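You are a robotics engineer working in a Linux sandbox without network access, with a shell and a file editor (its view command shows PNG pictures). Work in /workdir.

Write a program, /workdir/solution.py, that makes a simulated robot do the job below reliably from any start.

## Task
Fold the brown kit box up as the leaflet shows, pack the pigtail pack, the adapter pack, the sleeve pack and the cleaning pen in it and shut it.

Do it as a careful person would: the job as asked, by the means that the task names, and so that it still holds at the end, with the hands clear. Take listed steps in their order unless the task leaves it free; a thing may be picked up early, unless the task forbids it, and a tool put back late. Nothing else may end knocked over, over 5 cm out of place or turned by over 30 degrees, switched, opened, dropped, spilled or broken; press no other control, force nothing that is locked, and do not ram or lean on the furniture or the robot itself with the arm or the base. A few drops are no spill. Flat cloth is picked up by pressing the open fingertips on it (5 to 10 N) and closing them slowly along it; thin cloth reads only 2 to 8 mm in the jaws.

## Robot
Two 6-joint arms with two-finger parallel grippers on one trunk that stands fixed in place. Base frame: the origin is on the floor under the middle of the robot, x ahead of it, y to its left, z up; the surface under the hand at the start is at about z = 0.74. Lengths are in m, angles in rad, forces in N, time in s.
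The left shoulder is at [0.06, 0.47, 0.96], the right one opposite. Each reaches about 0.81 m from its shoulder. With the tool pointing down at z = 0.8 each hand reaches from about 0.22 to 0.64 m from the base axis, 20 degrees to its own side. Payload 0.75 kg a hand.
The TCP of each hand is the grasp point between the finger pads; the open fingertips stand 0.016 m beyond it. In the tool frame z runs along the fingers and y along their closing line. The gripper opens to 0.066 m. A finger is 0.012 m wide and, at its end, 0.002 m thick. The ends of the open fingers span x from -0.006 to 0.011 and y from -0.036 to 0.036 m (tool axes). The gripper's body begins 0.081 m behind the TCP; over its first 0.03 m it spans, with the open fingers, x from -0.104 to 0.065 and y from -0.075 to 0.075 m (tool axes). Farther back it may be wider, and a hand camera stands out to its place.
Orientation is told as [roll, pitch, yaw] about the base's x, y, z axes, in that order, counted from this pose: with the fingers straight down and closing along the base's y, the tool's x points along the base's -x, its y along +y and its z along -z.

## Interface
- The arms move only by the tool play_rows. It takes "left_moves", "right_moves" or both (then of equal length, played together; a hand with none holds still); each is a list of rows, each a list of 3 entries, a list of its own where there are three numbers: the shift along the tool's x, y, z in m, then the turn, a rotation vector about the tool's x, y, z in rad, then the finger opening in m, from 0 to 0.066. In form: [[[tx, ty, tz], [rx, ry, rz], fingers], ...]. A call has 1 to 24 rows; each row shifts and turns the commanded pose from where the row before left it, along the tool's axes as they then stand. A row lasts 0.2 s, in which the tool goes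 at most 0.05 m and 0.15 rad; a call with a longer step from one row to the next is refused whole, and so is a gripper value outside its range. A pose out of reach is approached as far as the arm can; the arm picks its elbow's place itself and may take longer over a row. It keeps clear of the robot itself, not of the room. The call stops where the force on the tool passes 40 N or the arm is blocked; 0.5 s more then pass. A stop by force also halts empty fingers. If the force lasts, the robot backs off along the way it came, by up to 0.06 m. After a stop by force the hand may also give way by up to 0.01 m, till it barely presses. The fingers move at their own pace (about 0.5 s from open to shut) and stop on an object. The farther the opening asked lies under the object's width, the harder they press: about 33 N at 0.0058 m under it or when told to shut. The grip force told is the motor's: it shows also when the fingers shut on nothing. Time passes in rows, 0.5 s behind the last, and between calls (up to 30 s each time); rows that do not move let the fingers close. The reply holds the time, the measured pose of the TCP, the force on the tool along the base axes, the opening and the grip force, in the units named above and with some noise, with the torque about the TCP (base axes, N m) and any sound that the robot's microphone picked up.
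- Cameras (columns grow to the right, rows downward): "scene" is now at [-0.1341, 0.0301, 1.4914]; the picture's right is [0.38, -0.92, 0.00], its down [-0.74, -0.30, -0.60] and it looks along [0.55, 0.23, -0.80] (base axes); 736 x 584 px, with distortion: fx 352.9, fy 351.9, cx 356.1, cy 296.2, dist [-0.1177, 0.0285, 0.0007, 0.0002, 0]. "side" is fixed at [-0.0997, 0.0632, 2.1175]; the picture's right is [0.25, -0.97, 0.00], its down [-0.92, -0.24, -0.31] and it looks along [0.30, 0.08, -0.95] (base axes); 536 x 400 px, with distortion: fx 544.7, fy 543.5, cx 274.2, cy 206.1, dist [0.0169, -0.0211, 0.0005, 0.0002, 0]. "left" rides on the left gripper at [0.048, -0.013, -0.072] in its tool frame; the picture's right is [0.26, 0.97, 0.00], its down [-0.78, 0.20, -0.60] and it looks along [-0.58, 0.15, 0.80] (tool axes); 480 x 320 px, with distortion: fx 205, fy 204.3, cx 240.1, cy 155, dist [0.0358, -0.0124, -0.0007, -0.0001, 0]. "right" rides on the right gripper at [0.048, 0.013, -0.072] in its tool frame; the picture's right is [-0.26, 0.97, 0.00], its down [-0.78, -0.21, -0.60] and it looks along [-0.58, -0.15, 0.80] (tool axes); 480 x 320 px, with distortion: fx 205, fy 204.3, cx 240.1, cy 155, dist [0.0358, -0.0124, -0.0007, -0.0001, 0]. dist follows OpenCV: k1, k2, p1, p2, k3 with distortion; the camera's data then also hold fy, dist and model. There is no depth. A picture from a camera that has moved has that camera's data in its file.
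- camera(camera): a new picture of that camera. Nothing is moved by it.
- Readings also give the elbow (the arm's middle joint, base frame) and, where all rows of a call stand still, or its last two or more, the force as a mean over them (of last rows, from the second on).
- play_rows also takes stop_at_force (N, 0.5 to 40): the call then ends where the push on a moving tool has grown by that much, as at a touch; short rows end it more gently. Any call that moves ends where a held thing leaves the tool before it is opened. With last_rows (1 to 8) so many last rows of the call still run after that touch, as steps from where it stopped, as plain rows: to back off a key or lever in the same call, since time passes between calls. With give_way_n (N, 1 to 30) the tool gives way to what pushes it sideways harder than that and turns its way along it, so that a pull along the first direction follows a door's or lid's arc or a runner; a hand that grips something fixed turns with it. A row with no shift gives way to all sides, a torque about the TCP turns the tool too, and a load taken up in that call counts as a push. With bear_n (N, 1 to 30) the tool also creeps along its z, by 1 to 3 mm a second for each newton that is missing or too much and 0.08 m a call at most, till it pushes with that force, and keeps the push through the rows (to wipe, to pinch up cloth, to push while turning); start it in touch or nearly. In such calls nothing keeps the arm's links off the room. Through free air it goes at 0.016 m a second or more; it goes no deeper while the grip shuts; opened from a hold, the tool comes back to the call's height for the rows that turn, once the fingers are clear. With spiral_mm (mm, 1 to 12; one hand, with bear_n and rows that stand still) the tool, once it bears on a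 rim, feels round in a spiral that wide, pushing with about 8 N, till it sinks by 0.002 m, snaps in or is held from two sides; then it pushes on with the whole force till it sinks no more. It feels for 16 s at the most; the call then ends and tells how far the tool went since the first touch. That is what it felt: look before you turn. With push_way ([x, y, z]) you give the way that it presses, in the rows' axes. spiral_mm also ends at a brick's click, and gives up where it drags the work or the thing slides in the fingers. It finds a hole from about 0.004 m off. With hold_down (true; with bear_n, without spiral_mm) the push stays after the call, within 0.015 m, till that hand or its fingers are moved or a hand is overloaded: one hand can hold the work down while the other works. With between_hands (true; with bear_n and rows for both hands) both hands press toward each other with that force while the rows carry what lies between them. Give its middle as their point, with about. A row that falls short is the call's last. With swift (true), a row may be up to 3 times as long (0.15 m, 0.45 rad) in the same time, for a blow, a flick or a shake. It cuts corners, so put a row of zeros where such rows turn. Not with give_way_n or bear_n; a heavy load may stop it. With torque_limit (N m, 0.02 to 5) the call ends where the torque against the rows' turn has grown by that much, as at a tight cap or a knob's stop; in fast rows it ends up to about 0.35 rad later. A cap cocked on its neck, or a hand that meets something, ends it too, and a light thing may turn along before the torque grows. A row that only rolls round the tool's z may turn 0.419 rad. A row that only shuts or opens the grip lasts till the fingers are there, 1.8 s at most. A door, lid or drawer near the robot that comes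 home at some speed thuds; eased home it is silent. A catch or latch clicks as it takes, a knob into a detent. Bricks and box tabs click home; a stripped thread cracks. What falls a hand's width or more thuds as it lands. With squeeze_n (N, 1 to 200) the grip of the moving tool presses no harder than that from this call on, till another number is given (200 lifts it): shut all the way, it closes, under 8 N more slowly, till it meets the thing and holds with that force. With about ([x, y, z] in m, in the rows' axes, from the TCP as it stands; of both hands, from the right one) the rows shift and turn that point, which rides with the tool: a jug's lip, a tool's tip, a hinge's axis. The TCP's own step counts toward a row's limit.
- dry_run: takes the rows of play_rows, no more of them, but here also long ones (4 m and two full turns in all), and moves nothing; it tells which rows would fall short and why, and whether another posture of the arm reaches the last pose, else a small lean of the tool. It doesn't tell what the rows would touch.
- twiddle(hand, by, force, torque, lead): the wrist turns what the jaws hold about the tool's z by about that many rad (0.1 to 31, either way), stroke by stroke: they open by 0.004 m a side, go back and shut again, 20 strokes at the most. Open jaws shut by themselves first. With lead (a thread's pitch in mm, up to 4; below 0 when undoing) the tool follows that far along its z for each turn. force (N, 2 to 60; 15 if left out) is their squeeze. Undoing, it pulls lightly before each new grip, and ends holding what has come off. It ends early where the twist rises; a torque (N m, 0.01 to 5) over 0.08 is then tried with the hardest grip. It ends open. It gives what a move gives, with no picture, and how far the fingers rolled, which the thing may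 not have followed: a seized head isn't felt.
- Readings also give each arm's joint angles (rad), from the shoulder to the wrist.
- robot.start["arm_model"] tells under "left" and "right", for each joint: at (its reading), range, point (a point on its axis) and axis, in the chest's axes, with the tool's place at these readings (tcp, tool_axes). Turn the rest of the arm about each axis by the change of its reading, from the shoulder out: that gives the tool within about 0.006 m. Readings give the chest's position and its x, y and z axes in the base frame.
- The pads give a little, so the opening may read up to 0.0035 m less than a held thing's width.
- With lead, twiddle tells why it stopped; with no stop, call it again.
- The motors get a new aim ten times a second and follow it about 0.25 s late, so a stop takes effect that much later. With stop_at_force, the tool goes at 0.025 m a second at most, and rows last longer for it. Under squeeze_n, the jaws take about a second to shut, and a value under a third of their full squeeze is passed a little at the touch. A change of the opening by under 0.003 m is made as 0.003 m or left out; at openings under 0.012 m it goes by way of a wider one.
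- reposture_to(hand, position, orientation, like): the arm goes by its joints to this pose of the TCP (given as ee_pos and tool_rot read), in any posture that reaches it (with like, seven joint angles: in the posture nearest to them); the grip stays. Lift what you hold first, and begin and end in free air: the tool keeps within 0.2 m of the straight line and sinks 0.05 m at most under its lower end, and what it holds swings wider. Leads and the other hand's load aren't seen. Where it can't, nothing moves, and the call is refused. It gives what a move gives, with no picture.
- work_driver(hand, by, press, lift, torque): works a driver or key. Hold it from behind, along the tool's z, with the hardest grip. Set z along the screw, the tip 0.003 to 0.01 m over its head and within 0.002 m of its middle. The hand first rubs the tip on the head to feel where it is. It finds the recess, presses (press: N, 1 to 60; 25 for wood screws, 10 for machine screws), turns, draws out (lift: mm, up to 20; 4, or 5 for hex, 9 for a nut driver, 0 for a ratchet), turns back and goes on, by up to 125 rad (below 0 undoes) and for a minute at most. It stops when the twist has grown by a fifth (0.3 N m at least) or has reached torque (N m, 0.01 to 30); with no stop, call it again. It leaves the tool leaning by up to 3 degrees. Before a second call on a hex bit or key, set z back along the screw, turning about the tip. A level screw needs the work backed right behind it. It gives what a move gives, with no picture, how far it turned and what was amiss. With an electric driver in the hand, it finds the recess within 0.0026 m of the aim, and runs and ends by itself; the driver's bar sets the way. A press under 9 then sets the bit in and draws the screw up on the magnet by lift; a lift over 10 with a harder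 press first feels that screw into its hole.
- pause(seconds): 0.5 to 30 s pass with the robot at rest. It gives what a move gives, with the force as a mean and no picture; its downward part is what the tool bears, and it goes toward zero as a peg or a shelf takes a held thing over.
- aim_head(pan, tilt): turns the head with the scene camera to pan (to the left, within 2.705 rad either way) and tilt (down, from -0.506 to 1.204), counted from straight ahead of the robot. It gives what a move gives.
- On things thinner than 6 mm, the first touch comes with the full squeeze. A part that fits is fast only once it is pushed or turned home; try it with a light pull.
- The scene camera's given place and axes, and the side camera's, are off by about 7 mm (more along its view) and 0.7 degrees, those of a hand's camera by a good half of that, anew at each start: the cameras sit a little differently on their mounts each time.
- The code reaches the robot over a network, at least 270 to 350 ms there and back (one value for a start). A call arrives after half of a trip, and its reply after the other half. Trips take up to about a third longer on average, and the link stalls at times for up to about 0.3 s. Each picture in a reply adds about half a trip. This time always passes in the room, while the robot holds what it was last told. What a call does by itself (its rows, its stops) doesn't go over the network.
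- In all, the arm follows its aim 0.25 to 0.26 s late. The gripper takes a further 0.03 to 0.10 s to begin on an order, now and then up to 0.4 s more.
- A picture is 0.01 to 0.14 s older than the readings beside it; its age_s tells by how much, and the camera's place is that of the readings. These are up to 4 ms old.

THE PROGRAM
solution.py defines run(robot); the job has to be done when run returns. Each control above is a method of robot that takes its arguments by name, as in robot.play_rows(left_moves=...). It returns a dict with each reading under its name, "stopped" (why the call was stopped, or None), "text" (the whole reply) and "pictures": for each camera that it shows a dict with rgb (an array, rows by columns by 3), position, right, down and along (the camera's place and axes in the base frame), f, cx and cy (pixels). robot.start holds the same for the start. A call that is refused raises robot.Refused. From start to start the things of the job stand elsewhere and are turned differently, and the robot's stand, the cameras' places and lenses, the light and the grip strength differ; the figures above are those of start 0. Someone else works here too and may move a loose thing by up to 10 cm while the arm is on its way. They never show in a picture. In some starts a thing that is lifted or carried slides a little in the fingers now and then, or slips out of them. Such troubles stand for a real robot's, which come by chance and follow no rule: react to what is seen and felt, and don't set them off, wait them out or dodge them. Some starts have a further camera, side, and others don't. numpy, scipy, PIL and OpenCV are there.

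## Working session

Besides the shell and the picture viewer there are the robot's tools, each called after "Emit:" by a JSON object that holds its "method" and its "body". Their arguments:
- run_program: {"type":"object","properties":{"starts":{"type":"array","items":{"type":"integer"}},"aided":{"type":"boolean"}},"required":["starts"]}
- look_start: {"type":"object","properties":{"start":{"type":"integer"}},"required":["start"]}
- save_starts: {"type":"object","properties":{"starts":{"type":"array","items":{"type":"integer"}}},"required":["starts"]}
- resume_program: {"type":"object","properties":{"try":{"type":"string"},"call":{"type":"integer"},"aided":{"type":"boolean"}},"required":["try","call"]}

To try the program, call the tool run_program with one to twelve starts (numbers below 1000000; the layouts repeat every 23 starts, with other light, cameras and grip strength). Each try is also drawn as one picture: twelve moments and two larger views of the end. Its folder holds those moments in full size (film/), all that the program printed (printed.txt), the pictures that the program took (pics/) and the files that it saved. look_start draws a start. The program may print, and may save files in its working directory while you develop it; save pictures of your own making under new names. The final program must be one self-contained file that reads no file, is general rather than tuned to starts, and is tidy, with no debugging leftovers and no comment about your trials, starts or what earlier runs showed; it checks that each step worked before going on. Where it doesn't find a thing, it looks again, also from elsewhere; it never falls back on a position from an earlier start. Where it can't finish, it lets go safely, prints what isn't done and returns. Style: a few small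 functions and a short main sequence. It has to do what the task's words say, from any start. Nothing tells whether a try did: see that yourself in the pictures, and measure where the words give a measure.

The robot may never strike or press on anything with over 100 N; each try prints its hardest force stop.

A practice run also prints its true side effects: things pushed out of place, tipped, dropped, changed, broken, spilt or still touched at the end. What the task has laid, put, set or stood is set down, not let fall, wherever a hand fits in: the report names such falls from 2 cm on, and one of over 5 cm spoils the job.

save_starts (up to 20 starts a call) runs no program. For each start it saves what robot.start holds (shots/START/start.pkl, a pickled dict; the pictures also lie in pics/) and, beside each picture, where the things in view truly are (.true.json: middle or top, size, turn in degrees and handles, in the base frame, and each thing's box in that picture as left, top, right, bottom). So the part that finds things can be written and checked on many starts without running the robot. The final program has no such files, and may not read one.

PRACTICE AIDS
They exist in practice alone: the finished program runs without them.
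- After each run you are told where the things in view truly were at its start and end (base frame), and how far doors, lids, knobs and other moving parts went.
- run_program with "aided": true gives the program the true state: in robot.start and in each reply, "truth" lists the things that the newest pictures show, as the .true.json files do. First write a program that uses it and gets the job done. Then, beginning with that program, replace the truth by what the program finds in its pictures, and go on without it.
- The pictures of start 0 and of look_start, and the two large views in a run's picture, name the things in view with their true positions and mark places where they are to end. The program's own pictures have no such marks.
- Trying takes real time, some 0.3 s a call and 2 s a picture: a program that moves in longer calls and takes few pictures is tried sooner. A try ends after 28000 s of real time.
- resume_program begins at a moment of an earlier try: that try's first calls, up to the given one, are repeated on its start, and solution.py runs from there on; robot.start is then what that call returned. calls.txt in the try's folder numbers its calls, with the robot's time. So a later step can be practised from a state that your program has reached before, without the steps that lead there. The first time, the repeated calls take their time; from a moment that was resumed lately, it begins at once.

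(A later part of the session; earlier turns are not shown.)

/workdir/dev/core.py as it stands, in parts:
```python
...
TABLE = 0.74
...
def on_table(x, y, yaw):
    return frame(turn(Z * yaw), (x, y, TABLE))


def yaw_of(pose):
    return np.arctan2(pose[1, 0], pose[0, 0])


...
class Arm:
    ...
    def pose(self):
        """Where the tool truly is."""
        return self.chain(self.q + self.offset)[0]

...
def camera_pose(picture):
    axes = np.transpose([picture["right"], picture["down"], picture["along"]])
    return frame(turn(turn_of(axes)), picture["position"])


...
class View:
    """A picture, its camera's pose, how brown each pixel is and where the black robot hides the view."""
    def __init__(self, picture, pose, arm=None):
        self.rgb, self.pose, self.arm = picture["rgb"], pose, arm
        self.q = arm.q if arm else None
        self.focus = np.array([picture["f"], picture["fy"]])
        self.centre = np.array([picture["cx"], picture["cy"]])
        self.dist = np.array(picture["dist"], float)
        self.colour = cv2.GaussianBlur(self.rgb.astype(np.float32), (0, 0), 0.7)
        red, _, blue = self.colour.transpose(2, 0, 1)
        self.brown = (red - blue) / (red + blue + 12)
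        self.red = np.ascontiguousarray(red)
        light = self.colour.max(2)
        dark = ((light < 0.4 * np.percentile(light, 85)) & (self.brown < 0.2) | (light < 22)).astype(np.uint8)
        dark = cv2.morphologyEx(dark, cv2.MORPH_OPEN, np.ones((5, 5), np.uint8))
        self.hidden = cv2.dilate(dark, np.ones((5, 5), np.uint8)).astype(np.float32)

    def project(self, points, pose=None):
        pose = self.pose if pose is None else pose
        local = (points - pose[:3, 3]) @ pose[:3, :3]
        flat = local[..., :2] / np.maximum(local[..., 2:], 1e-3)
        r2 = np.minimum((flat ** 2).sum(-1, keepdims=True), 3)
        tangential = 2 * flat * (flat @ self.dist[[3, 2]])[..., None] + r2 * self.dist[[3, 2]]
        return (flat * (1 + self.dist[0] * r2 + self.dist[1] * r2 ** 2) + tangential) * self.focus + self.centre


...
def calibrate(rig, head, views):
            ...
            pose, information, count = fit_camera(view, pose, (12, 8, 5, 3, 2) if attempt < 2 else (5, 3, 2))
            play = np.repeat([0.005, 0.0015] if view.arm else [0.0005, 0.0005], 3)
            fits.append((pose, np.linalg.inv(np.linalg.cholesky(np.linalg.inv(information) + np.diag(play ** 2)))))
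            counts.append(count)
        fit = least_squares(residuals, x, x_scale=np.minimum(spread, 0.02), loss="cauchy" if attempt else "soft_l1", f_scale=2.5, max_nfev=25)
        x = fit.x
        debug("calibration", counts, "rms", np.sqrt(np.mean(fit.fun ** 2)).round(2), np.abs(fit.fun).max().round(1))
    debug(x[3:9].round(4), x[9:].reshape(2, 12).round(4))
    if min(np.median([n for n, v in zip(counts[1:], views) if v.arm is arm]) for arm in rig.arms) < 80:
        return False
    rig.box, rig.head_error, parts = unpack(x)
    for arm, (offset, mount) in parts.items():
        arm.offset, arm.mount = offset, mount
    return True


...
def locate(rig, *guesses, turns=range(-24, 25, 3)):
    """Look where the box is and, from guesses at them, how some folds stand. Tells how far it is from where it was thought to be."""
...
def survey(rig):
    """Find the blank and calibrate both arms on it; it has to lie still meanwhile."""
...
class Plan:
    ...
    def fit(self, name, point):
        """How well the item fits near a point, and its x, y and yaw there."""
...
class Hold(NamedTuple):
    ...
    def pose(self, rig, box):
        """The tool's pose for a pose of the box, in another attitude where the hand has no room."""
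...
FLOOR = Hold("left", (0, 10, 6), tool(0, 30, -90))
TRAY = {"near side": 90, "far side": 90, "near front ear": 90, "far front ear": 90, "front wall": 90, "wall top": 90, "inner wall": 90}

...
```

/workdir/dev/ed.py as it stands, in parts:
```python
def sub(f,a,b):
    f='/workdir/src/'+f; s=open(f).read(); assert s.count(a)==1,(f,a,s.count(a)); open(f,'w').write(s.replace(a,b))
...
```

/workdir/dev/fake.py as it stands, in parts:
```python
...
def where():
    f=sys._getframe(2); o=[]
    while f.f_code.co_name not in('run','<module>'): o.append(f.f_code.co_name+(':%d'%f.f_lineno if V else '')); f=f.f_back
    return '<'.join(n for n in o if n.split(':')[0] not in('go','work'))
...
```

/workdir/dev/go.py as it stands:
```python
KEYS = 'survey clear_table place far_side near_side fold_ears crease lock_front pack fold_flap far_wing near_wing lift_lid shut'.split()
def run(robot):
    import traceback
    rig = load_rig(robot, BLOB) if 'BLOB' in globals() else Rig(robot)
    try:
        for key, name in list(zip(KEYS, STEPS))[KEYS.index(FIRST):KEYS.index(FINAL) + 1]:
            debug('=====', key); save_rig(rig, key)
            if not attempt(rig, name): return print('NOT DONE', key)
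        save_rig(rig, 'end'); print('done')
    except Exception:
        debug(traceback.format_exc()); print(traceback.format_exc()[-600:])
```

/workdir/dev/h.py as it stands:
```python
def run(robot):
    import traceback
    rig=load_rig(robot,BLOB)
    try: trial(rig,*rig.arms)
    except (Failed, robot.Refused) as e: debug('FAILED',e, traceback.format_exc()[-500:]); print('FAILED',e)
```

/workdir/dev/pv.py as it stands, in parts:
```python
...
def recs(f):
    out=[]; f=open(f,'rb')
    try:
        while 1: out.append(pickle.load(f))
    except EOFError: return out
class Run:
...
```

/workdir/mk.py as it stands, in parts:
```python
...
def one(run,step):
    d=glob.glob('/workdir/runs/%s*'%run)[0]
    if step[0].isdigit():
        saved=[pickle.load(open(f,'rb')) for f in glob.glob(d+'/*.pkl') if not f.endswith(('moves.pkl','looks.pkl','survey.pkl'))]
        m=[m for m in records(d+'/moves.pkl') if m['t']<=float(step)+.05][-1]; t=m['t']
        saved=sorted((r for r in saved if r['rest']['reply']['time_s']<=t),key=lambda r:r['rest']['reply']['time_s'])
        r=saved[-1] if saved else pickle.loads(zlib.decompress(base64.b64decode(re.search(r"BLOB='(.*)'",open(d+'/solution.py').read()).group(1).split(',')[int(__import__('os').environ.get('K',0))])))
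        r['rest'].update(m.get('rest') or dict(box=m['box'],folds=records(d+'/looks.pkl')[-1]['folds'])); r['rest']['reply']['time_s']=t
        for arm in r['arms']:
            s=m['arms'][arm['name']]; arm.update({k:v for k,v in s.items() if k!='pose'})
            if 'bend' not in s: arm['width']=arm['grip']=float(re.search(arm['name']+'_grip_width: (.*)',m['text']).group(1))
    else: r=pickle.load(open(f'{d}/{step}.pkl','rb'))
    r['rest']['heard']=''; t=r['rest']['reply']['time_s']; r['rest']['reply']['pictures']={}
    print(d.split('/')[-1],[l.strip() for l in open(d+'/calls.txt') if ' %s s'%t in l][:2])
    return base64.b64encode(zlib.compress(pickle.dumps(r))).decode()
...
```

```bash
cd /workdir && for r in 110_start54 110_start62 110_start55 110_start57 110_start58 110_start60; do echo "# $r"; head -14 runs/$r/log.txt | cut -c1-220 | grep -v "^=\|^station\|^saved"; done; ls runs/110_start54 runs/110_start54/pics | head -50
```

```text
# 110_start54
located [0.369 0.143] 3.2 {} [(81, 2657)] [0.283 0.143 4]
leaflet [ 0.59  0.09 -0.3 ] 11.0
located [0.368 0.143] 3.2 {} [(81, 2665)] [0.283 0.143 4]
calibration [160, 144, 67, 40, 22, 106, 29, 139, 153, 159, 232, 152, 17] rms 8.1 45.8
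calibration [147, 144, 103, 130, 24, 111, 139, 139, 154, 245, 232, 151, 102] rms 6.51 64.1
calibration [157, 142, 103, 130, 122, 112, 139, 139, 154, 245, 232, 151, 102] rms 6.41 64.4
[ 0.3036 -0.0147 -0.0227 -0.0013  0.3222 -0.0777] [[ 0.0037  0.0004 -0.0022 -0.0542  0.0339  0.0403  0.0078 -0.0001 -0.0025 -0.0007 -0.0007  0.0081]
 [ 0.0075  0.0095 -0.0184  0.0121 -0.0184 -0.0183  0.0047 -0.0049  0.0022 -0.0017 -0.0015 -0.0017]]
located [0.283 0.145] 3.9 {} [(154, 4077)] [0.283 0.143 4]
leaflet [ 0.541  0.15  -0.375] 2.7
located [0.281 0.126] 1.1 {} [(114, 3949)] [0.283 0.143 4]
leaflet [ 0.492  0.109 -0.405] 4.7
# 110_start62
located [ 0.34  -0.034] 22.4 {} [(60, -707)] [0.315 0.001 33]
located [ 0.337 -0.037] 23.6 {} [(67, -469)] [0.315 0.001 33]
leaflet [0.545 0.045 0.18 ] 11.0
located [ 0.337 -0.037] 23.6 {} [(34, 2626)] [0.315 0.001 33]
calibration [76, 96, 115, 227, 169, 74, 121, 183, 171, 252, 218, 140, 115] rms 6.34 46.8
calibration [28, 96, 115, 231, 169, 86, 116, 183, 171, 252, 218, 140, 115] rms 5.64 50.3
calibration [17, 96, 115, 231, 169, 86, 116, 183, 171, 252, 218, 140, 115] rms 8.35 80.6
[-0.0126 -0.1138  0.0002 -0.0011  0.0036 -0.0007] [[-0.0096  0.008  -0.0185  0.0078  0.0246  0.0005  0.0005 -0.0037 -0.0005 -0.0042  0.0006  0.0033]
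 [ 0.0027  0.008  -0.0099 -0.033   0.0244 -0.0359  0.0005  0.0031  0.0086 -0.0003  0.0035  0.0015]]
located [0.31  0.068] 24.1 {} [(10, 1139)] [0.315 0.001 33]
leaflet [0.515 0.15  0.18 ] 11.0
# 110_start55
located [0.338 0.043] 15.8 {} [(60, 2764)] [0.345 0.050 16]
leaflet [0.56 0.12 0.18] 11.0
located [0.338 0.043] 15.8 {} [(259, 5502)] [0.345 0.050 16]
calibration [306, 179, 170, 208, 148, 128, 180, 206, 181, 280, 284, 155, 133] rms 0.65 3.0
calibration [306, 179, 170, 208, 148, 128, 180, 206, 181, 279, 284, 155, 133] rms 0.66 3.0
calibration [306, 179, 169, 208, 148, 128, 180, 206, 181, 279, 284, 155, 133] rms 0.66 3.0
[ 0.0015 -0.0057 -0.0025  0.0008 -0.01    0.0085] [[-0.0044 -0.0015 -0.0025  0.0151 -0.0234 -0.0194  0.005   0.0002 -0.0063 -0.006   0.0052 -0.    ]
 [ 0.0058  0.0011  0.0036 -0.0214 -0.0349  0.0432  0.005  -0.003   0.0042 -0.0018  0.0043  0.0074]]
located [0.352 0.049] 15.9 {} [(257, 5509)] [0.345 0.050 16]
leaflet [0.575 0.12  0.18 ] 11.0
# 110_start57
located [0.391 0.103] -13.4 {} [(37, 3009)] [0.401 0.119 -13]
leaflet [0.575 0.12  0.   ] 11.0
located [0.391 0.103] -13.4 {} [(211, 4840)] [0.401 0.119 -13]
calibration [437, 218, 253, 151, 115, 161, 184, 285, 169, 350, 274, 223, 140] rms 0.55 1.9
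calibration [438, 218, 253, 151, 115, 161, 184, 285, 169, 350, 274, 223, 140] rms 0.55 1.9
calibration [438, 218, 254, 151, 115, 161, 184, 285, 168, 350, 274, 223, 140] rms 0.55 1.9
[ 0.0122 -0.0092 -0.0068 -0.0045 -0.0053 -0.0008] [[-0.007  -0.0019  0.0038  0.0057 -0.016   0.0484 -0.0025  0.0027 -0.0034 -0.0017  0.003   0.0025]
 [-0.0143 -0.0066  0.0049  0.0365 -0.0113  0.0033  0.0012  0.0008  0.0041  0.0038  0.0017  0.0048]]
located [0.406 0.118] -13.3 {} [(400, 4937)] [0.401 0.119 -13]
leaflet [0.605 0.135 0.06 ] 11.0
# 110_start58
located [0.375 0.162] 11.8 {} [(219, 4963)] [0.375 0.160 11]
leaflet [ 0.533  0.143 -0.015] 11.0
located [0.373 0.161] 11.5 {} [(200, 4933)] [0.375 0.160 11]
calibration [378, 187, 181, 183, 142, 143, 199, 209, 155, 280, 277, 204, 129] rms 0.6 2.4
calibration [378, 188, 181, 183, 142, 143, 199, 209, 155, 280, 277, 204, 129] rms 0.6 2.4
calibration [378, 188, 181, 183, 142, 145, 199, 209, 155, 280, 277, 204, 129] rms 0.6 2.4
[ 0.0028  0.0013  0.0026 -0.0004  0.0002 -0.0072] [[ 0.0089 -0.0061  0.0104 -0.0337 -0.0139 -0.0338  0.0002 -0.001  -0.002   0.0013 -0.0032 -0.0008]
 [-0.0161  0.0039 -0.0113  0.0449  0.0102 -0.0433 -0.0038  0.005   0.0051  0.0037  0.0049  0.0082]]
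located [0.378 0.162] 11.4 {} [(321, 5022)] [0.375 0.160 11]
leaflet [ 0.541  0.143 -0.015] 11.0
# 110_start60
located [0.347 0.158] 21.5 {} [(63, 3254)] [0.359 0.163 22]
leaflet [0.548 0.214 0.165] 11.0
located [0.347 0.158] 21.5 {} [(226, 3356)] [0.359 0.163 22]
calibration [311, 186, 203, 182, 148, 154, 198, 224, 184, 253, 266, 187, 140] rms 0.54 2.4
calibration [311, 186, 203, 182, 148, 154, 198, 224, 184, 253, 267, 187, 140] rms 0.53 2.4
calibration [311, 186, 203, 182, 148, 154, 198, 224, 184, 253, 267, 187, 140] rms 0.54 2.4
[ 0.0105 -0.0025 -0.0016 -0.0005 -0.0044  0.0048] [[ 0.004  -0.0049  0.008  -0.0162 -0.0282  0.0115 -0.0004  0.0031 -0.0017  0.0027 -0.0007  0.0064]
 [ 0.0026  0.0076 -0.0117 -0.0063 -0.0103 -0.0302 -0.0043  0.0066  0.0042  0.0004  0.0048 -0.0006]]
located [0.365 0.163] 21.7 {} [(279, 3426)] [0.359 0.163 22]
leaflet [0.575 0.225 0.18 ] 11.0
runs/110_start54:
calls.txt
clear_table.pkl
far_side.pkl
film
film.png
log.txt
looks.pkl
moves.pkl
pics
place.pkl
printed.txt
solution.py
survey.pkl

runs/110_start54/pics:
000_left.json
000_left.png
000_right.json
000_right.png
000_scene.json
000_scene.png
000_side.json
000_side.png
003_scene.json
003_scene.png
004_scene.json
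004_scene.png
006_left.json
006_left.png
009_left.json
009_left.png
011_left.json
011_left.png
014_left.json
014_left.png
016_left.json
016_left.png
019_left.json
019_left.png
023_right.json
023_right.png
026_right.json
026_right.png
028_right.json
028_right.png
031_right.json
031_right.png
033_right.json
033_right.png
```

```bash
cd /workdir && python3 -c "
from PIL import Image
a=Image.open('runs/110_start54/pics/003_scene.png'); 
import glob
b=Image.open(sorted(glob.glob('runs/110_start62/pics/*_scene.png'))[1])
im=Image.new('RGB',(a.width*2,a.height)); im.paste(a,(0,0)); im.paste(b,(a.width,0)); im.save('dev/a.png')"; cat dev/t2.py; cat dev/pv.py | head -60
```

```text
from pv import *
import time
C.truth_box=lambda r:''
def test(run,t,*g,**over):
    r=Run(run); v,b,f=r.at(t); f.update(over.get('f',{}))
    class Rig: pass
    rig=Rig(); rig.box=b; rig.folds=f; rig.look=lambda:v
    C.debug=lambda *a:print(run,t,*a); t0=time.time(); C.locate(rig,*g); return rig
if __name__=='__main__':
  W=[{"wall top":a,"inner wall":5} for a in (0,30,60)]
  for run,t in (('101_start24',416),('101_start24',494),('101_start24',556),('101_start48',413),('098_start23',426),('098_start29',456),('101_start24',386),('101_start48',383)): test(run,t,*W)
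  for run,t in (('101_start48',997),('092',[m['t'] for m in Run('092').moves if m['rest']['folds'].get('lid')==67][0]-3)): test(run,t,{"lid":67,"flap":60},f={"back wall":90})
  S=[{"lid":a,"flap":b} for a,b in ((90,90),(70,60),(45,60),(20,60))]
  test('101_start48',1046,*S,f={"back wall":90}); test('101_start48',997,*S,f={"back wall":90})
"""saved scene pictures of a run, with the state that the program had then"""
import sys,glob,json,pickle,os,numpy as np,cv2
sys.path.insert(0,'/workdir/dev')
import core as C
C.debug=lambda *a:None
def recs(f):
    out=[]; f=open(f,'rb')
    try:
        while 1: out.append(pickle.load(f))
    except EOFError: return out
class Run:
    def __init__(s,run):
        s.d=glob.glob('/workdir/runs/%s*'%run)[0]
        times=[float(l.split()[1]) for l in open(s.d+'/calls.txt') if 'camera' in l]
        pics=[p for p in sorted(glob.glob(s.d+'/pics/*.png'),key=lambda p:int(os.path.basename(p).split('_')[0])) if '/000_' not in p]
        s.pics=list(zip(times[-len(pics):],pics)); s.moves=recs(s.d+'/moves.pkl')
        f=[f for f in glob.glob(s.d+'/*.pkl') if not f.endswith(('moves.pkl','looks.pkl','survey.pkl'))][0]
        s.rest=pickle.load(open(f,'rb'))['rest']
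    def at(s,t,cam='scene'):
        t,p=[(a,p) for a,p in s.pics if a>=t-.5 and cam in p][0]
        pic=json.load(open(p[:-4]+'.json')); pic['rgb']=cv2.imread(p)[...,::-1].copy()
        m=[m for m in s.moves if m['t']<=t][-1]
        return C.View(pic,C.camera_pose(pic)@s.rest['head_error']),m['box'],dict(m['rest']['folds'])
def overlay(view,box,folds,k=3):
    im=cv2.resize(view.rgb[...,::-1],None,fx=k,fy=k,interpolation=cv2.INTER_CUBIC); P=C.panel_poses(box,folds); al=[]
    for n,(c,_) in C.SLABS.items():
        p=(view.project(C.place(P[n],c[:len(c)//2]))+.5)*k; al.append(p); cv2.polylines(im,[p.astype(np.int32)],True,(255,255,0),1,cv2.LINE_AA)
    for n,m in C.match_outline(view,box,folds,2).items():
        for r in m: cv2.circle(im,tuple(((r[3:5]+.5)*k).astype(int)),2,(0,0,255),-1)
    al=np.vstack(al); x0,y0=np.maximum(al.min(0).astype(int)-50,0); x1,y1=al.max(0).astype(int)+50
    return im[y0:y1,x0:x1]
```

View /workdir/dev/a.png

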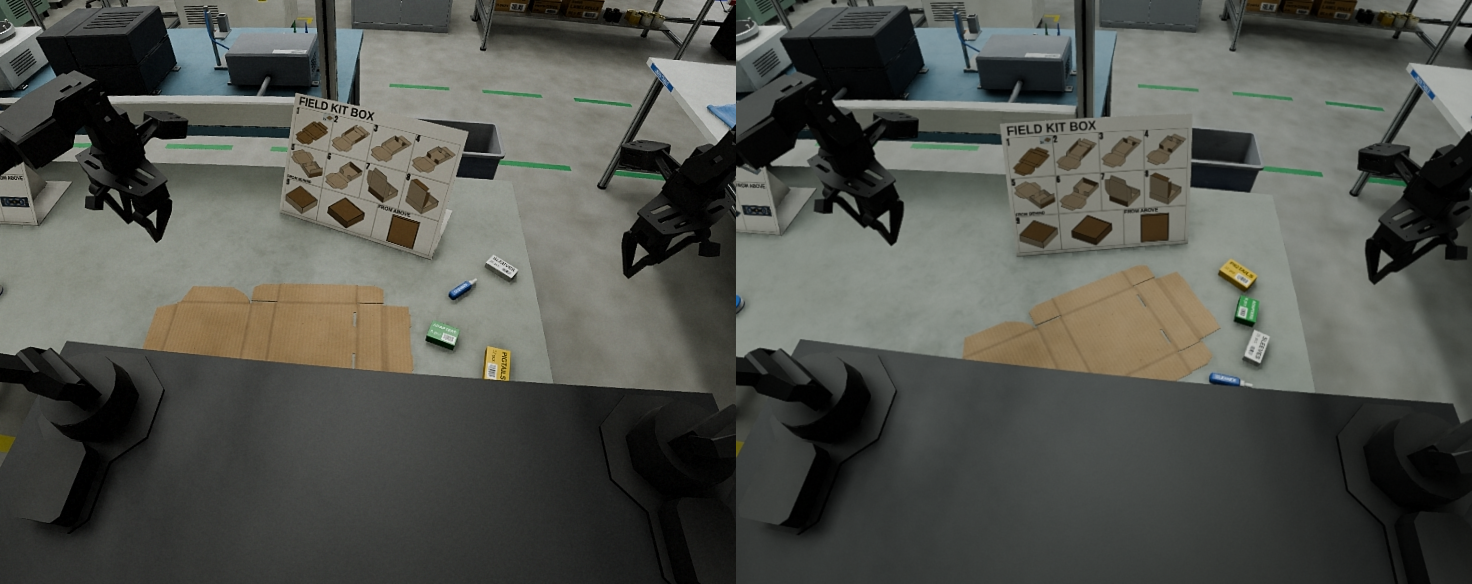

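```bash
cd /workdir/dev && cat core.py | head -20; ls ../shots | wc -l; ls ../shots | tr '\n' ' '; cat > t3.py <<'E'
from pv import *
ims=[]
for run in ('110_start54','110_start62','110_start55','110_start57'):
    d=glob.glob('/workdir/runs/%s*'%run)[0]; p=sorted(glob.glob(d+'/pics/*_scene.png'))[1]
    pic=json.load(open(p[:-4]+'.json')); pic['rgb']=cv2.imread(p)[...,::-1].copy()
    v=C.View(pic,C.camera_pose(pic)); im=v.rgb[...,::-1].copy(); im[v.hidden>0]=(im[v.hidden>0]//2+(100,0,0))
    for x in (0.2,0.21,0.22):
        px=v.project(np.array([(x,y,.74) for y in np.linspace(-.5,.6,30)])); cv2.polylines(im,[(px*16).astype(np.int32)],False,(0,0,255),1,cv2.LINE_AA,4)
    ims.append(im[200:480]); print(v.pose[:3,3], np.percentile(v.colour.max(2),85), v.colour[400,400])
cv2.imwrite('a.png',np.vstack([np.hstack(ims[:2]),np.hstack(ims[2:])]))
E
python3 t3.py
```

```text
import pickle, os, time
import numpy as np
np.set_printoptions(suppress=True, linewidth=220, precision=4)
AIDED = [False]; TRUTH = {}
def debug(*a):
    with open('log.txt', 'a') as f: print(*a, file=f)
def plain(o):
    if isinstance(o, (list, tuple)): return [plain(i) for i in o]
    if isinstance(o, dict): return {k: plain(v) for k, v in o.items()}
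    if type(o).__name__ == 'View': return dict(view=1, rgb=o.rgb, pose=o.pose, arm=o.arm.name if o.arm else None, q=o.q, f=o.focus[0], fy=o.focus[1], cx=o.centre[0], cy=o.centre[1], dist=o.dist)
    if type(o).__name__ == 'Arm': return dict(o.__dict__)
    return o
def keep(name, o): pickle.dump(plain(o), open(name + '.pkl', 'wb'))
SHORT = {'left side':'Ls','right side':'Rs','left front ear':'LFe','right front ear':'RFe','left back ear':'LBe','right back ear':'RBe','front wall':'FW','wall top':'WT','inner wall':'IW','back wall':'BW','lid':'Lid','left lid wing':'Lw','right lid wing':'Rw','lid flap':'Fl'}
LAST = {}
def truth_line(truth):
    """the box and the folds that changed since they were last told"""
    out = []
    for t in truth or []:
        n = t['name'].replace('brown kit box', '').strip()
23
0 1 10 11 12 13 14 15 16 17 18 19 2 20 21 22 3 4 5 6 7 8 9 [-0.1299  0.0076  1.4898] 144.67705 [75.1769 76.4854 74.5528]
[-0.1299  0.0077  1.4896] 140.56439 [74.2287 77.9885 76.0614]
[-0.1298  0.0078  1.4898] 185.91945 [108.0163 101.1449  92.3254]
[-0.1298  0.0076  1.4898] 158.61661 [88.9098 88.2128 87.6964]
```

View /workdir/dev/a.png

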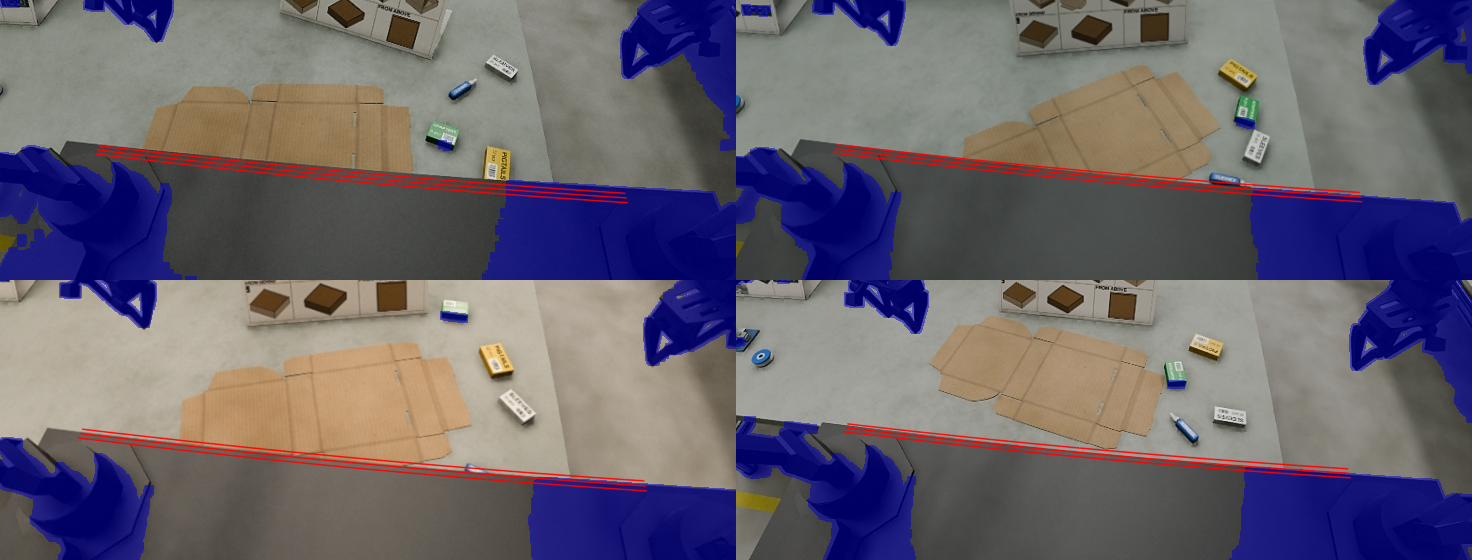

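```bash
cd /workdir/dev && python3 - <<'E'
from ed import *
sub('30_view','''        dark = ((light < 0.4 * np.percentile(light, 85)) & (self.brown < 0.2) | (light < 22)).astype(np.uint8)
''','''        dark = ((light < np.where(self.near_platform(), 0.72, 0.4) * np.percentile(light, 85)) & (self.brown < 0.2) | (light < 22)).astype(np.uint8)
''')
sub('30_view','''    def project(self''','''    def near_platform(self):
        """The pixels of a head picture in which the robot's grey platform may hide the table."""
        rows, columns = np.indices(self.brown.shape)
        edge = self.project(np.array([(0.25, y, TABLE) for y in np.linspace(0.8, -0.7, 30)]))
        return self.arm is None and rows > np.interp(columns, *edge.T)

    def project(self''')
sub('40_blank','''    if min(np.median([n for n, v in zip(counts[1:], views) if v.arm is arm]) for arm in rig.arms) < 80:''','''    if np.std(fit.fun) > 2 or min(np.median([n for n, v in zip(counts[1:], views) if v.arm is arm]) for arm in rig.arms) < 80:''')
E
cd .. && ./mk.py && cat dev/ed.py && cd dev && cat > t3.py <<'E'
from pv import *
import time
C.truth_box=lambda r:''
lay=json.load(open('lay.json'))
for d in sorted(glob.glob('/workdir/runs/*start*')):
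    if not os.path.exists(d+'/survey.pkl'): continue
    ps=sorted(glob.glob(d+'/pics/00[345]_scene.png'))
    if not ps: continue
    p=ps[0]; pic=json.load(open(p[:-4]+'.json')); pic['rgb']=cv2.imread(p)[...,::-1].copy()
    n=int(d.split('start')[1])
    if n in globals().setdefault('done',set()): continue
    done.add(n)
    v=C.View(pic,C.camera_pose(pic))
    class Rig: pass
    rig=Rig(); rig.box=C.on_table(.35,.15,0); rig.folds={}; rig.look=lambda:v
    C.debug=lambda *a:print(n,*a[1:3],a[4],end=' '); C.locate(rig,turns=range(-70,71,2)); print(lay[str(n%23)] if isinstance(lay,dict) and 0 else '', C.yaw_of(rig.box).round(2))
E
python3 t3.py; head -c 400 lay.json
```

```text
def sub(f,a,b):
    f='/workdir/src/'+f; s=open(f).read(); assert s.count(a)==1,(f,a,s.count(a)); open(f,'w').write(s.replace(a,b))
def cut(f,a,b,new):
    f='/workdir/src/'+f; s=open(f).read(); i=s.index(a); j=s.index(b,i) if b else len(s); open(f,'w').write(s[:i]+new+s[j:])
7 [0.411 0.15 ] 5.4 [(179, 6382)]  0.09
12 [0.369 0.161] 11.7 [(251, 4810)]  0.2
0 [0.383 0.231] -20.4 [(31, 2587)]  -0.36
13 [0.362 0.169] 3.4 [(74, 1480)]  0.06
23 [0.375 0.213] -20.8 [(27, 4120)]  -0.36
29 [0.328 0.203] 25.7 [(37, 2301)]  0.45
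36 [0.357 0.145] 2.6 [(64, 1592)]  0.05
24 [0.407 0.144] -14.2 [(261, 3756)]  -0.25
26 [0.368 0.064] 30.5 [(44, 2737)]  0.53
48 [0.373 0.143] 7.5 [(175, 6638)]  0.13
47 [0.416 0.133] -14.7 [(154, 5826)]  -0.26
49 [0.362 0.076] 30.9 [(46, 2010)]  0.54
51 [0.324 0.041] -23.9 [(61, 2729)]  -0.42
52 [0.323 0.201] 24.9 [(60, 2060)]  0.43
54 [0.369 0.143] 3.2 [(81, 2657)]  0.06
55 [0.338 0.043] 15.8 [(60, 2764)]  0.27
57 [0.391 0.103] -13.4 [(37, 3009)]  -0.23
58 [0.375 0.162] 11.8 [(219, 4963)]  0.21
60 [0.347 0.158] 21.5 [(63, 3254)]  0.38
62 [ 0.34  -0.034] 22.4 [(60, -707)] {"0": {"brown kit box": [0.378, 0.22, -21.0], "pigtail pack": [0.481, -0.012, -12.0], "adapter pack": [0.443, -0.103, 118.0], "sleeve pack": [0.244, -0.035, -13.0], "cleaning pen": [0.29, -0.108, 3.0]}, "1": {"brown kit box": [0.419, 0.138, -15.0], "pigtail pack": [0.556, -0.209, 132.0], "adapter pack": [0.514, -0.115, -15.0], "sleeve pack": [0.373, -0.144, -89.0], "cleaning pen": [0.264, -0.143, Traceback (most recent call last):
  File "<stdin>", line 2, in <module>
  File "/workdir/dev/ed.py", line 2, in sub
    f='/workdir/src/'+f; s=open(f).read(); assert s.count(a)==1,(f,a,s.count(a)); open(f,'w').write(s.replace(a,b))
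                           ~~~~^^^
FileNotFoundError: [Errno 2] No such file or directory: '/workdir/src/30_view'
Traceback (most recent call last):
  File "/workdir/dev/t3.py", line 16, in <module>
    C.debug=lambda *a:print(n,*a[1:3],a[4],end=' '); C.locate(rig,turns=range(-70,71,2)); print(lay[str(n%23)] if isinstance(lay,dict) and 0 else '', C.yaw_of(rig.box).round(2))
                                                     ~~~~~~~~^^^^^^^^^^^^^^^^^^^^^^^^^^^
  File "/workdir/dev/core.py", line 724, in locate
    require(count >= 40, "the box is not in sight")
    ~~~~~~~^^^^^^^^^^^^^^^^^^^^^^^^^^^^^^^^^^^^^^^^
  File "/workdir/dev/core.py", line 80, in require
    raise Failed(fault)
core.Failed: the box is not in sight
```

```bash
cd /workdir && dev/l 110_start58 | sed -n '/== fold_flap/,/== shut/p' | cut -c1-150; dev/l 110_start60 | grep -B6 -A3 FAILED
```

```text
===== fold_flap
 754 seated gf 7.9 shift -0.8 [0.351 -0.123 -3] [-15   0   5] [43  0  0] F [18  5  0] w58.8 
 757 lifted gf 4.2 [0.351 -0.123 -3] Fl=49 [-29   0  39] [29  0 34] F [10  4  0] w57.3 
 760 set [0.351 -0.123 -3] Fl=22 [-2 -1 20] [53 -1 15] F [-1 -1  3] w55.4 
 766 upright gf 0.0 [0.351 -0.123 -3] Fl=115 [-55   3  73] [-15   3  34] F [3 1 3] w55.9 
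 766 folded gf 0.0 [0.351 -0.123 -3] [-55   3  73] [-15   3  34] F [3 1 3] w55.9 
FAILED fold the flap the flap slipped off the finger 
located [ 0.355 -0.109] -2.3 {} [(199, 2733)] [0.351 -0.121 -3] Fl=62
 834 seated gf 0.1 shift -10.0 [0.352 -0.115 -3] Fl=48 [-39   9   9] [17  6  2] F [ 0  0 -2] w56.5 
 838 lifted gf 0.2 [0.352 -0.115 -3] Fl=74 [-52   5  39] [ 4  4 33] F [ 1  0 -7] w56.5 
located [ 0.358 -0.102] -2.0 {} [(148, 2384)] [0.352 -0.115 -3] Fl=62
 849 seated gf 0.5 shift -10.0 [0.352 -0.115 -3] Fl=56 [-46  14  10] [10 10  3] F [-1 -2 -5] w56.5 
 852 lifted gf 0.1 [0.352 -0.114 -3] Fl=74 [-52   6  39] [ 4  4 34] F [ 1 -1 -6] w56.5 
located [ 0.357 -0.102] -1.9 {} [(145, 2373)] [0.352 -0.114 -3] Fl=62
 864 seated gf 0.2 shift -10.0 [0.352 -0.114 -3] [-49  13  11] [7 9 4] F [ 0 -1 -5] w56.5 
 868 lifted gf 0.4 [0.352 -0.114 -3] Fl=74 [-53   5  39] [ 3  3 33] F [ 1  1 -6] w56.5 
located [ 0.357 -0.102] -1.9 {} [(135, 2365)] [0.352 -0.114 -3] Fl=62
 879 seated gf 0.7 shift -10.0 [0.352 -0.114 -3] Fl=59 [-48  14  11] [ 8 10  4] F [ 0  0 -4] w56.5 
 882 lifted gf 0.3 [0.352 -0.114 -3] Fl=73 [-52   5  40] [ 4  3 34] F [ 1  1 -5] w56.5 
located [ 0.357 -0.102] -1.8 {} [(133, 2363)] [0.352 -0.114 -3] Fl=62
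 894 seated gf 0.0 shift -10.0 [0.352 -0.114 -3] Fl=65 [-52  13  10] [4 9 3] F [ 0  0 -3] w56.5 
 897 lifted gf 0.2 [0.352 -0.114 -3] Fl=73 [-52   5  39] [ 4  3 33] F [ 1  0 -6] w56.5 
located [ 0.357 -0.102] -1.8 {} [(141, 2368)] [0.352 -0.114 -3] Fl=62
 909 seated gf 0.2 shift -10.0 [0.352 -0.114 -3] Fl=67 [-53  14  11] [3 9 4] F [-1 -1 -4] w56.5 
 912 lifted gf 0.5 [0.352 -0.114 -3] Fl=74 [-54   5  39] [ 3  3 33] F [ 1 -1 -6] w56.5 
FAILED fold the flap the flap could not be lifted 
located [ 0.357 -0.101] -1.9 {} [(194, 2773)] [0.352 -0.113 -3] Fl=62
 985 seated gf 0.6 shift -10.0 [0.354 -0.109 -2] Fl=65 [-42  10   9] [13  7  3] F [ 1  1 -1] w55.6 
 989 lifted gf 1.0 [0.354 -0.109 -2] Fl=86 [-51   5  38] [ 4  3 32] F [ 1  0 -7] w55.9 
 992 set [0.354 -0.109 -2] Fl=62 [-4 -2 18] [51 -2 12] F [-1 -2  3] w55.6 
 998 upright gf 1.4 [0.354 -0.109 -2] Fl=120 [-57   3  75] [-18   2  35] F [3 0 3] w56.1 
 998 folded gf 1.4 [0.354 -0.109 -2] [-57   3  75] [-18   2  35] F [3 0 3] w56.1 
1005 flap [0.354 -0.109 -2] Fl=67 [-128  436  322] [-101  485  321] F [ 1  0 -4] w55.6 
===== far_wing
1033 seated gf 8.4 shift -0.3 [0.363 -0.127 -5] [43  1  0] [-16   1   6] F [23 -4  4] w59.2 
1037 lifted gf 0.1 [0.365 -0.126 -3] Rw=5 [ 12 -16  28] [-44 -14  35] F [ 14 -10  -4] w55.6 
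1048 seated gf 8.6 shift -2.2 [0.367 -0.127 -3] [41  3  0] [-18   3   7] F [12  5  5] w59.4 
1052 lifted gf 2.3 [0.368 -0.126 -2] Rw=44 [27  5 27] [-30   5  34] F [18 -6 -5] w56.7 
1054 set [0.368 -0.126 -2] Rw=19 [56 -3 12] [ 0 -3 18] F [-5  2  3] w56.1 
1061 upright gf 2.4 [0.369 -0.126 -2] Rw=105 [-12  -6  34] [-68  -5  43] F [13 -6 -6] w57.1 
1065 folded gf 0.1 [0.369 -0.126 -2] Rw=172 [-33  -6   7] [-87  -4  15] F [-2  0 16] w55.0 
1074 far wing [0.369 -0.127 -2] Rw=96 [-144  452  324] [-118  502  323] F [ 5 -1  3] w56.1 
===== near_wing
1107 seated gf 10.3 shift 0.0 [0.382 -0.113 -3] [-15   1   4] [44 -1 -1] F [19 -5  2] w59.8 
1110 lifted gf 6.4 [0.382 -0.113 -3] Lw=46 [-26   1  36] [32  0 31] F [14 -6  0] w58.4 
1113 set [0.382 -0.113 -3] Lw=20 [-7  1 21] [49  1 16] F [-1  0  2] w55.4 
1119 upright gf 3.1 [0.382 -0.113 -3] Lw=112 [-67   1  39] [-10   1  31] F [11 -3  2] w57.1 
1123 folded gf 2.1 [0.382 -0.113 -3] Lw=172 [-87   1  14] [-31   1   7] F [ 9 -5 22] w56.9 
1132 near wing [0.382 -0.113 -3] Lw=97 [-155  437  323] [-129  487  322] F [ 1 -1 -3] w56.1 
===== lift_lid
1207 pinched [0.376 -0.110 -4] Lw=100 [-83 243  22] F [-1  0  1] w2.3 
located [ 0.39  -0.091] -3.9 {'back wall': 6} [(185, 2678)] [0.387 -0.101 -2] Lw=97
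1227 behind [0.387 -0.101 -2] [-41 366  19] F [-4  0  4] w0.0 
FAILED raise the lid the lid does not stay raised 
located [ 0.391 -0.099] -3.2 {} [(187, 2774)] [0.387 -0.101 -2] BW=11
located [ 0.376 -0.118] 3.4 {} [(199, 2845)] [0.370 -0.121 1] BW=1
1325 pinched [0.368 -0.118 2] Lw=100 [-83 243  23] F [-4  3  2] w2.5 
located [ 0.37  -0.114] 2.7 {'back wall': 18} [(160, 2915)] [0.369 -0.117 2] Lw=97
1345 behind [0.369 -0.118 2] [-29 382  19] F [-4  1  4] w0.0 
===== shut
 518 eased gf 8.6 [0.351 0.214 -4] WT=72 IW=108 [ 39 -99  29] [ 40 -82  22] F [-3  2  5] w17.5 
 522 pressed [0.351 0.214 -4] WT=82 IW=99 [-26 -89  40] [-26 -80  54] F [-1  2 22] w16.8  heard: click, click
 541 rolled [0.355 0.210 -2] WT=93 IW=86 [-108  130  326] [-90 163 326] F [ 1 -2 -1] w37.8 
located [0.361 0.211] -2.1 {'front wall': 90} [(326, 3009), (225, 2877)] [0.355 0.210 -2]
===== pack
items {'cle': array([ 0.249, -0.261, -1.281]), 'ada': array([ 0.58 , -0.198,  0.484]), 'pig': array([ 0.56 , -0.079, -0.713]), 'sle': array([ 0.445, -0.157,  0.833])
FAILED pack the items the right hand does not reach [ 0.541 -0.068  0.762] 
items {'cle': array([ 0.251, -0.266, -1.301]), 'ada': array([ 0.58 , -0.198,  0.444]), 'pig': array([ 0.561, -0.078, -0.733]), 'sle': array([ 0.445, -0.158,  0.842])
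 630 drawn [0.339 0.070 2] [ 155 -165   20] F [10  7  2] w0.0 
items {'cle': array([ 0.249, -0.261, -1.281]), 'ada': array([ 0.58 , -0.197,  0.524]), 'pig': array([ 0.506, -0.091, -0.693]), 'sle': array([ 0.445, -0.157,  0.842])
```

```bash
cd /workdir/dev && sed -i "s#f='/workdir/src/'+f; s=open(f).read(); assert#f='/workdir/src/'+f+('' if f.endswith('.py') else '.py'); s=open(f).read(); assert#; s#f='/workdir/src/'+f; s=open(f).read(); i=#f='/workdir/src/'+f+('' if f.endswith('.py') else '.py'); s=open(f).read(); i=#" ed.py && python3 - <<'E'
from ed import *
sub('30_view','''        dark = ((light < 0.4 * np.percentile(light, 85)) & (self.brown < 0.2) | (light < 22)).astype(np.uint8)
''','''        dark = ((light < np.where(self.near_platform(), 0.72, 0.4) * np.percentile(light, 85)) & (self.brown < 0.2) | (light < 22)).astype(np.uint8)
''')
sub('30_view','''    def project(self''','''    def near_platform(self):
        """The pixels of a head picture in which the robot's grey platform may hide the table."""
        rows, columns = np.indices(self.brown.shape)
        edge = self.project(np.array([(0.25, y, TABLE) for y in np.linspace(0.8, -0.7, 30)]))
        return self.arm is None and rows > np.interp(columns, *edge.T)

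    def project(self''')
sub('40_blank','''    if min(np.median([n for n, v in zip(counts[1:], views) if v.arm is arm]) for arm in rig.arms) < 80:''','''    if np.std(fit.fun) > 2 or min(np.median([n for n, v in zip(counts[1:], views) if v.arm is arm]) for arm in rig.arms) < 80:''')
E
cd .. && ./mk.py && cd dev && sed -i "s/print(lay\[str(n%23)\].*/print(lay[str(n%23)]['brown kit box'])/" t3.py && python3 t3.py; cd ..; for r in 55 57 60; do dev/l 110_start$r "upright\|behind\|back wall\|FAILED\|STOP" | cut -c1-110; done
```

```text
7 [0.411 0.15 ] 5.4 [(179, 6376)] [0.398, 0.134, 4.0]
12 [0.369 0.161] 11.8 [(225, 4801)] [0.375, 0.16, 11.0]
0 [0.391 0.244] -20.7 [(62, 3171)] [0.378, 0.22, -21.0]
13 [0.247 0.185] -2.1 [(22, 2323)] [0.249, 0.192, -2.0]
23 [0.375 0.213] -20.8 [(71, 4618)] [0.378, 0.22, -21.0]
29 [0.328 0.203] 25.6 [(16, 2884)] [0.318, 0.203, 25.0]
36 [0.243 0.195] -2.8 [(22, 2386)] [0.249, 0.192, -2.0]
24 [0.407 0.144] -14.2 [(261, 3748)] [0.419, 0.138, -15.0]
26 [0.368 0.064] 30.5 [(7, 2564)] [0.367, 0.068, 31.0]
48 [0.373 0.143] 7.5 [(165, 6614)] [0.36, 0.152, 7.0]
47 [0.416 0.133] -14.7 [(154, 5811)] [0.419, 0.138, -15.0]
49 [0.362 0.076] 31.0 [(7, 2176)] [0.367, 0.068, 31.0]
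51 [0.325 0.041] -23.9 [(19, 2566)] [0.323, 0.05, -24.0]
52 [0.323 0.201] 24.9 [(17, 2197)] [0.318, 0.203, 25.0]
54 [0.285 0.138] 4.2 [(42, 2999)] [0.283, 0.143, 4.0]
55 [0.338 0.043] 15.7 [(50, 3836)] [0.345, 0.05, 16.0]
57 [0.391 0.103] -13.4 [(37, 2963)] [0.401, 0.119, -13.0]
58 [0.372 0.161] 11.6 [(185, 5025)] [0.375, 0.16, 11.0]
60 [0.347 0.158] 21.4 [(20, 3322)] [0.359, 0.162, 22.0]
62 [ 0.314 -0.004] 31.8 [(8, -17)] [0.315, 0.001, 33.0]
## 110_start55
 159 upright gf 2.5 [0.343 0.191 4] Rs=110 [-19  -4  41] [-75  -4  49] F [12 -6 -4] w56.8 
 221 upright gf 2.1 [0.387 0.196 3] Ls=116 [-72   2  48] [-16   2  40] F [10 -5  1] w56.8 
 814 upright gf 0.8 [0.352 -0.107 -1] Fl=120 [-56   3  69] [-16   3  29] F [5 4 4] w56.4 
 875 upright gf 3.4 [0.364 -0.112 -1] Rw=110 [-10  -5  31] [-66  -5  39] F [13 -5 -5] w57.1 
   STOP 926.1 stopped in row 4 (right hand): the force on the tool passed its limit at 41 N (the readings are 
 937 upright gf 2.6 [0.374 -0.108 -2] Lw=111 [-65   1  40] [-9  1 32] F [ 8 -1  5] w56.8 
located [ 0.376 -0.105] -2.0 {'back wall': 11} [(201, 3693)] [0.373 -0.103 -2] Lw=97
 995 behind [0.373 -0.103 -2] [-31 378  16] F [-3  1  5] w0.0 
located [ 0.38  -0.106] -1.7 {'back wall': 87, 'lid': 90, 'flap': 90} [(283, 2025), (267, 2036), (132, 1668), 
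## 110_start57
 190 upright gf 2.2 [0.343 0.188 5] Rs=107 [-20  -4  42] [-75  -4  51] F [11 -6 -3] w56.4 
 269 upright gf 1.9 [0.393 0.196 3] Ls=116 [-72   0  47] [-16   1  39] F [ 7 -6  3] w56.4 
 840 upright gf 0.4 [0.350 -0.112 2] Fl=110 [-53   5  70] [-13   5  30] F [3 1 4] w56.8 
 902 upright gf 2.1 [0.362 -0.116 2] Rw=109 [-11  -2  32] [-68  -2  41] F [12 -4 -5] w57.4 
 978 upright gf 2.9 [0.376 -0.109 -1] Lw=113 [-65  -1  38] [-8 -1 29] F [11 -5  4] w56.8 
located [ 0.375 -0.105] 0.6 {'back wall': 15} [(225, 2919)] [0.374 -0.104 0] Lw=98
1036 behind [0.374 -0.104 0] [-18 382  17] F [-4  0  5] w0.0 
located [ 0.38  -0.103] 0.6 {'back wall': 86, 'lid': 92, 'flap': 90} [(360, 1564), (331, 1565), (151, 1271), (
## 110_start60
 162 upright gf 2.0 [0.355 0.183 4] Rs=109 [-19  -5  41] [-75  -4  50] F [11 -7 -4] w56.5 
 223 upright gf 1.9 [0.388 0.195 3] Ls=117 [-71   1  49] [-15   1  41] F [ 9 -5  1] w56.5 
FAILED pack the items the right hand does not reach [ 0.541 -0.068  0.762] 
 845 upright gf 0.7 [0.347 -0.106 -1] Fl=119 [-55   6  73] [-16   6  34] F [3 1 4] w55.6 
 907 upright gf 1.6 [0.374 -0.123 -1] Rw=96 [-14  -3  36] [-70  -2  44] F [14 -5 -4] w56.3 
 976 upright gf 1.6 [0.376 -0.117 0] Lw=105 [-65  -2  43] [-10  -1  35] F [ 9 -4  4] w56.1 
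located [ 0.376 -0.109] 1.5 {'back wall': 12} [(223, 2524)] [0.369 -0.109 1] Lw=97
1036 behind [0.369 -0.109 1] [-25 385  19] F [-3  1  4] w0.0 
located [ 0.377 -0.104] 1.4 {'back wall': 88, 'lid': 90, 'flap': 90} [(401, 1349), (321, 1347), (219, 1123), (
```

```bash
cd /workdir/dev && cat > t4.py <<'E'
from pv import *
from multiprocessing import Pool
C.truth_box=lambda r:''
N={'near side':'left side','far side':'right side','flap':'lid flap','far wing':'right lid wing','near wing':'left lid wing'}
ORDER=['far side','near side','flap','far wing','near wing']
def job(run):
    r=Run(run); out=[]
    looks=[l for l in recs(r.d+'/looks.pkl') if l['arm'] is None and l['truth']]
    seen={}
    for l in looks:
        T={t['name'].replace('brown kit box ',''):t.get('now') for t in l['truth']}
        f=l['folds']
        for k,n in enumerate(ORDER):
            if N[n] not in T or T[N[n]] is None: continue
            a=T[N[n]]
            prev=ORDER[k-1] if k else None
            if prev and prev not in f: continue
            if n=='flap' and f.get('inner wall')!=90: continue
            if 'side' in n and 'near front ear' in f: continue
            if 'back wall' in f: continue
            key=(n,round(a/10))
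            if seen.get(key,0)>=2: continue
            seen[key]=seen.get(key,0)+1
            t,p=min(((t,p) for t,p in r.pics if 'scene' in p),key=lambda x:abs(x[0]-l['t']))
            pic=json.load(open(p[:-4]+'.json')); pic['rgb']=cv2.imread(p)[...,::-1].copy(); v=C.View(pic,l['pose'])
            class Rig: pass
            rig=Rig(); rig.box=l['box']; rig.folds=dict(f); rig.look=lambda:v
            try: C.locate(rig,*({n:g} for g in (0,30,60,90))); e=rig.folds[n]
            except C.Failed: e=-99
            out.append((n,round(a),round(e),run[-2:],round(t)))
    return out
with Pool(6) as P: R=sum(P.map(job,['110_start55','110_start57','110_start58','110_start60','101_start48']),[])
for n in ORDER: print(n,' '.join('%d>%d%s'%(a,e,'(%s@%d)'%(r,t) if abs(a-e)>12 else '') for m,a,e,r,t in sorted(R) if m==n))
E
nproc; time python3 t4.py
```

```text
2multiprocessing.pool.RemoteTraceback: 
"""
Traceback (most recent call last):
  File "/workdir/dev/t4.py", line 24, in job
    t,p=min(((t,p) for t,p in r.pics if 'scene' in p),key=lambda x:abs(x[0]-l['t']))
        ~~~^^^^^^^^^^^^^^^^^^^^^^^^^^^^^^^^^^^^^^^^^^^^^^^^^^^^^^^^^^^^^^^^^^^^^^^^^
  File "/workdir/dev/t4.py", line 24, in <lambda>
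    t,p=min(((t,p) for t,p in r.pics if 'scene' in p),key=lambda x:abs(x[0]-l['t']))
                                                                       ~~~~^~~~~~~
TypeError: unsupported operand type(s) for -: 'float' and 'NoneType'
"""

The above exception was the direct cause of the following exception:

Traceback (most recent call last):
  File "/workdir/dev/t4.py", line 32, in <module>
    with Pool(6) as P: R=sum(P.map(job,['110_start55','110_start57','110_start58','110_start60','101_start48']),[])
                             ~~~~~^^^^^^^^^^^^^^^^^^^^^^^^^^^^^^^^^^^^^^^^^^^^^^^^^^^^^^^^^^^^^^^^^^^^^^^^^^^^^
TypeError: unsupported operand type(s) for -: 'float' and 'NoneType'

real	0m0.516s
user	0m0.691s
sys	0m0.095s
```

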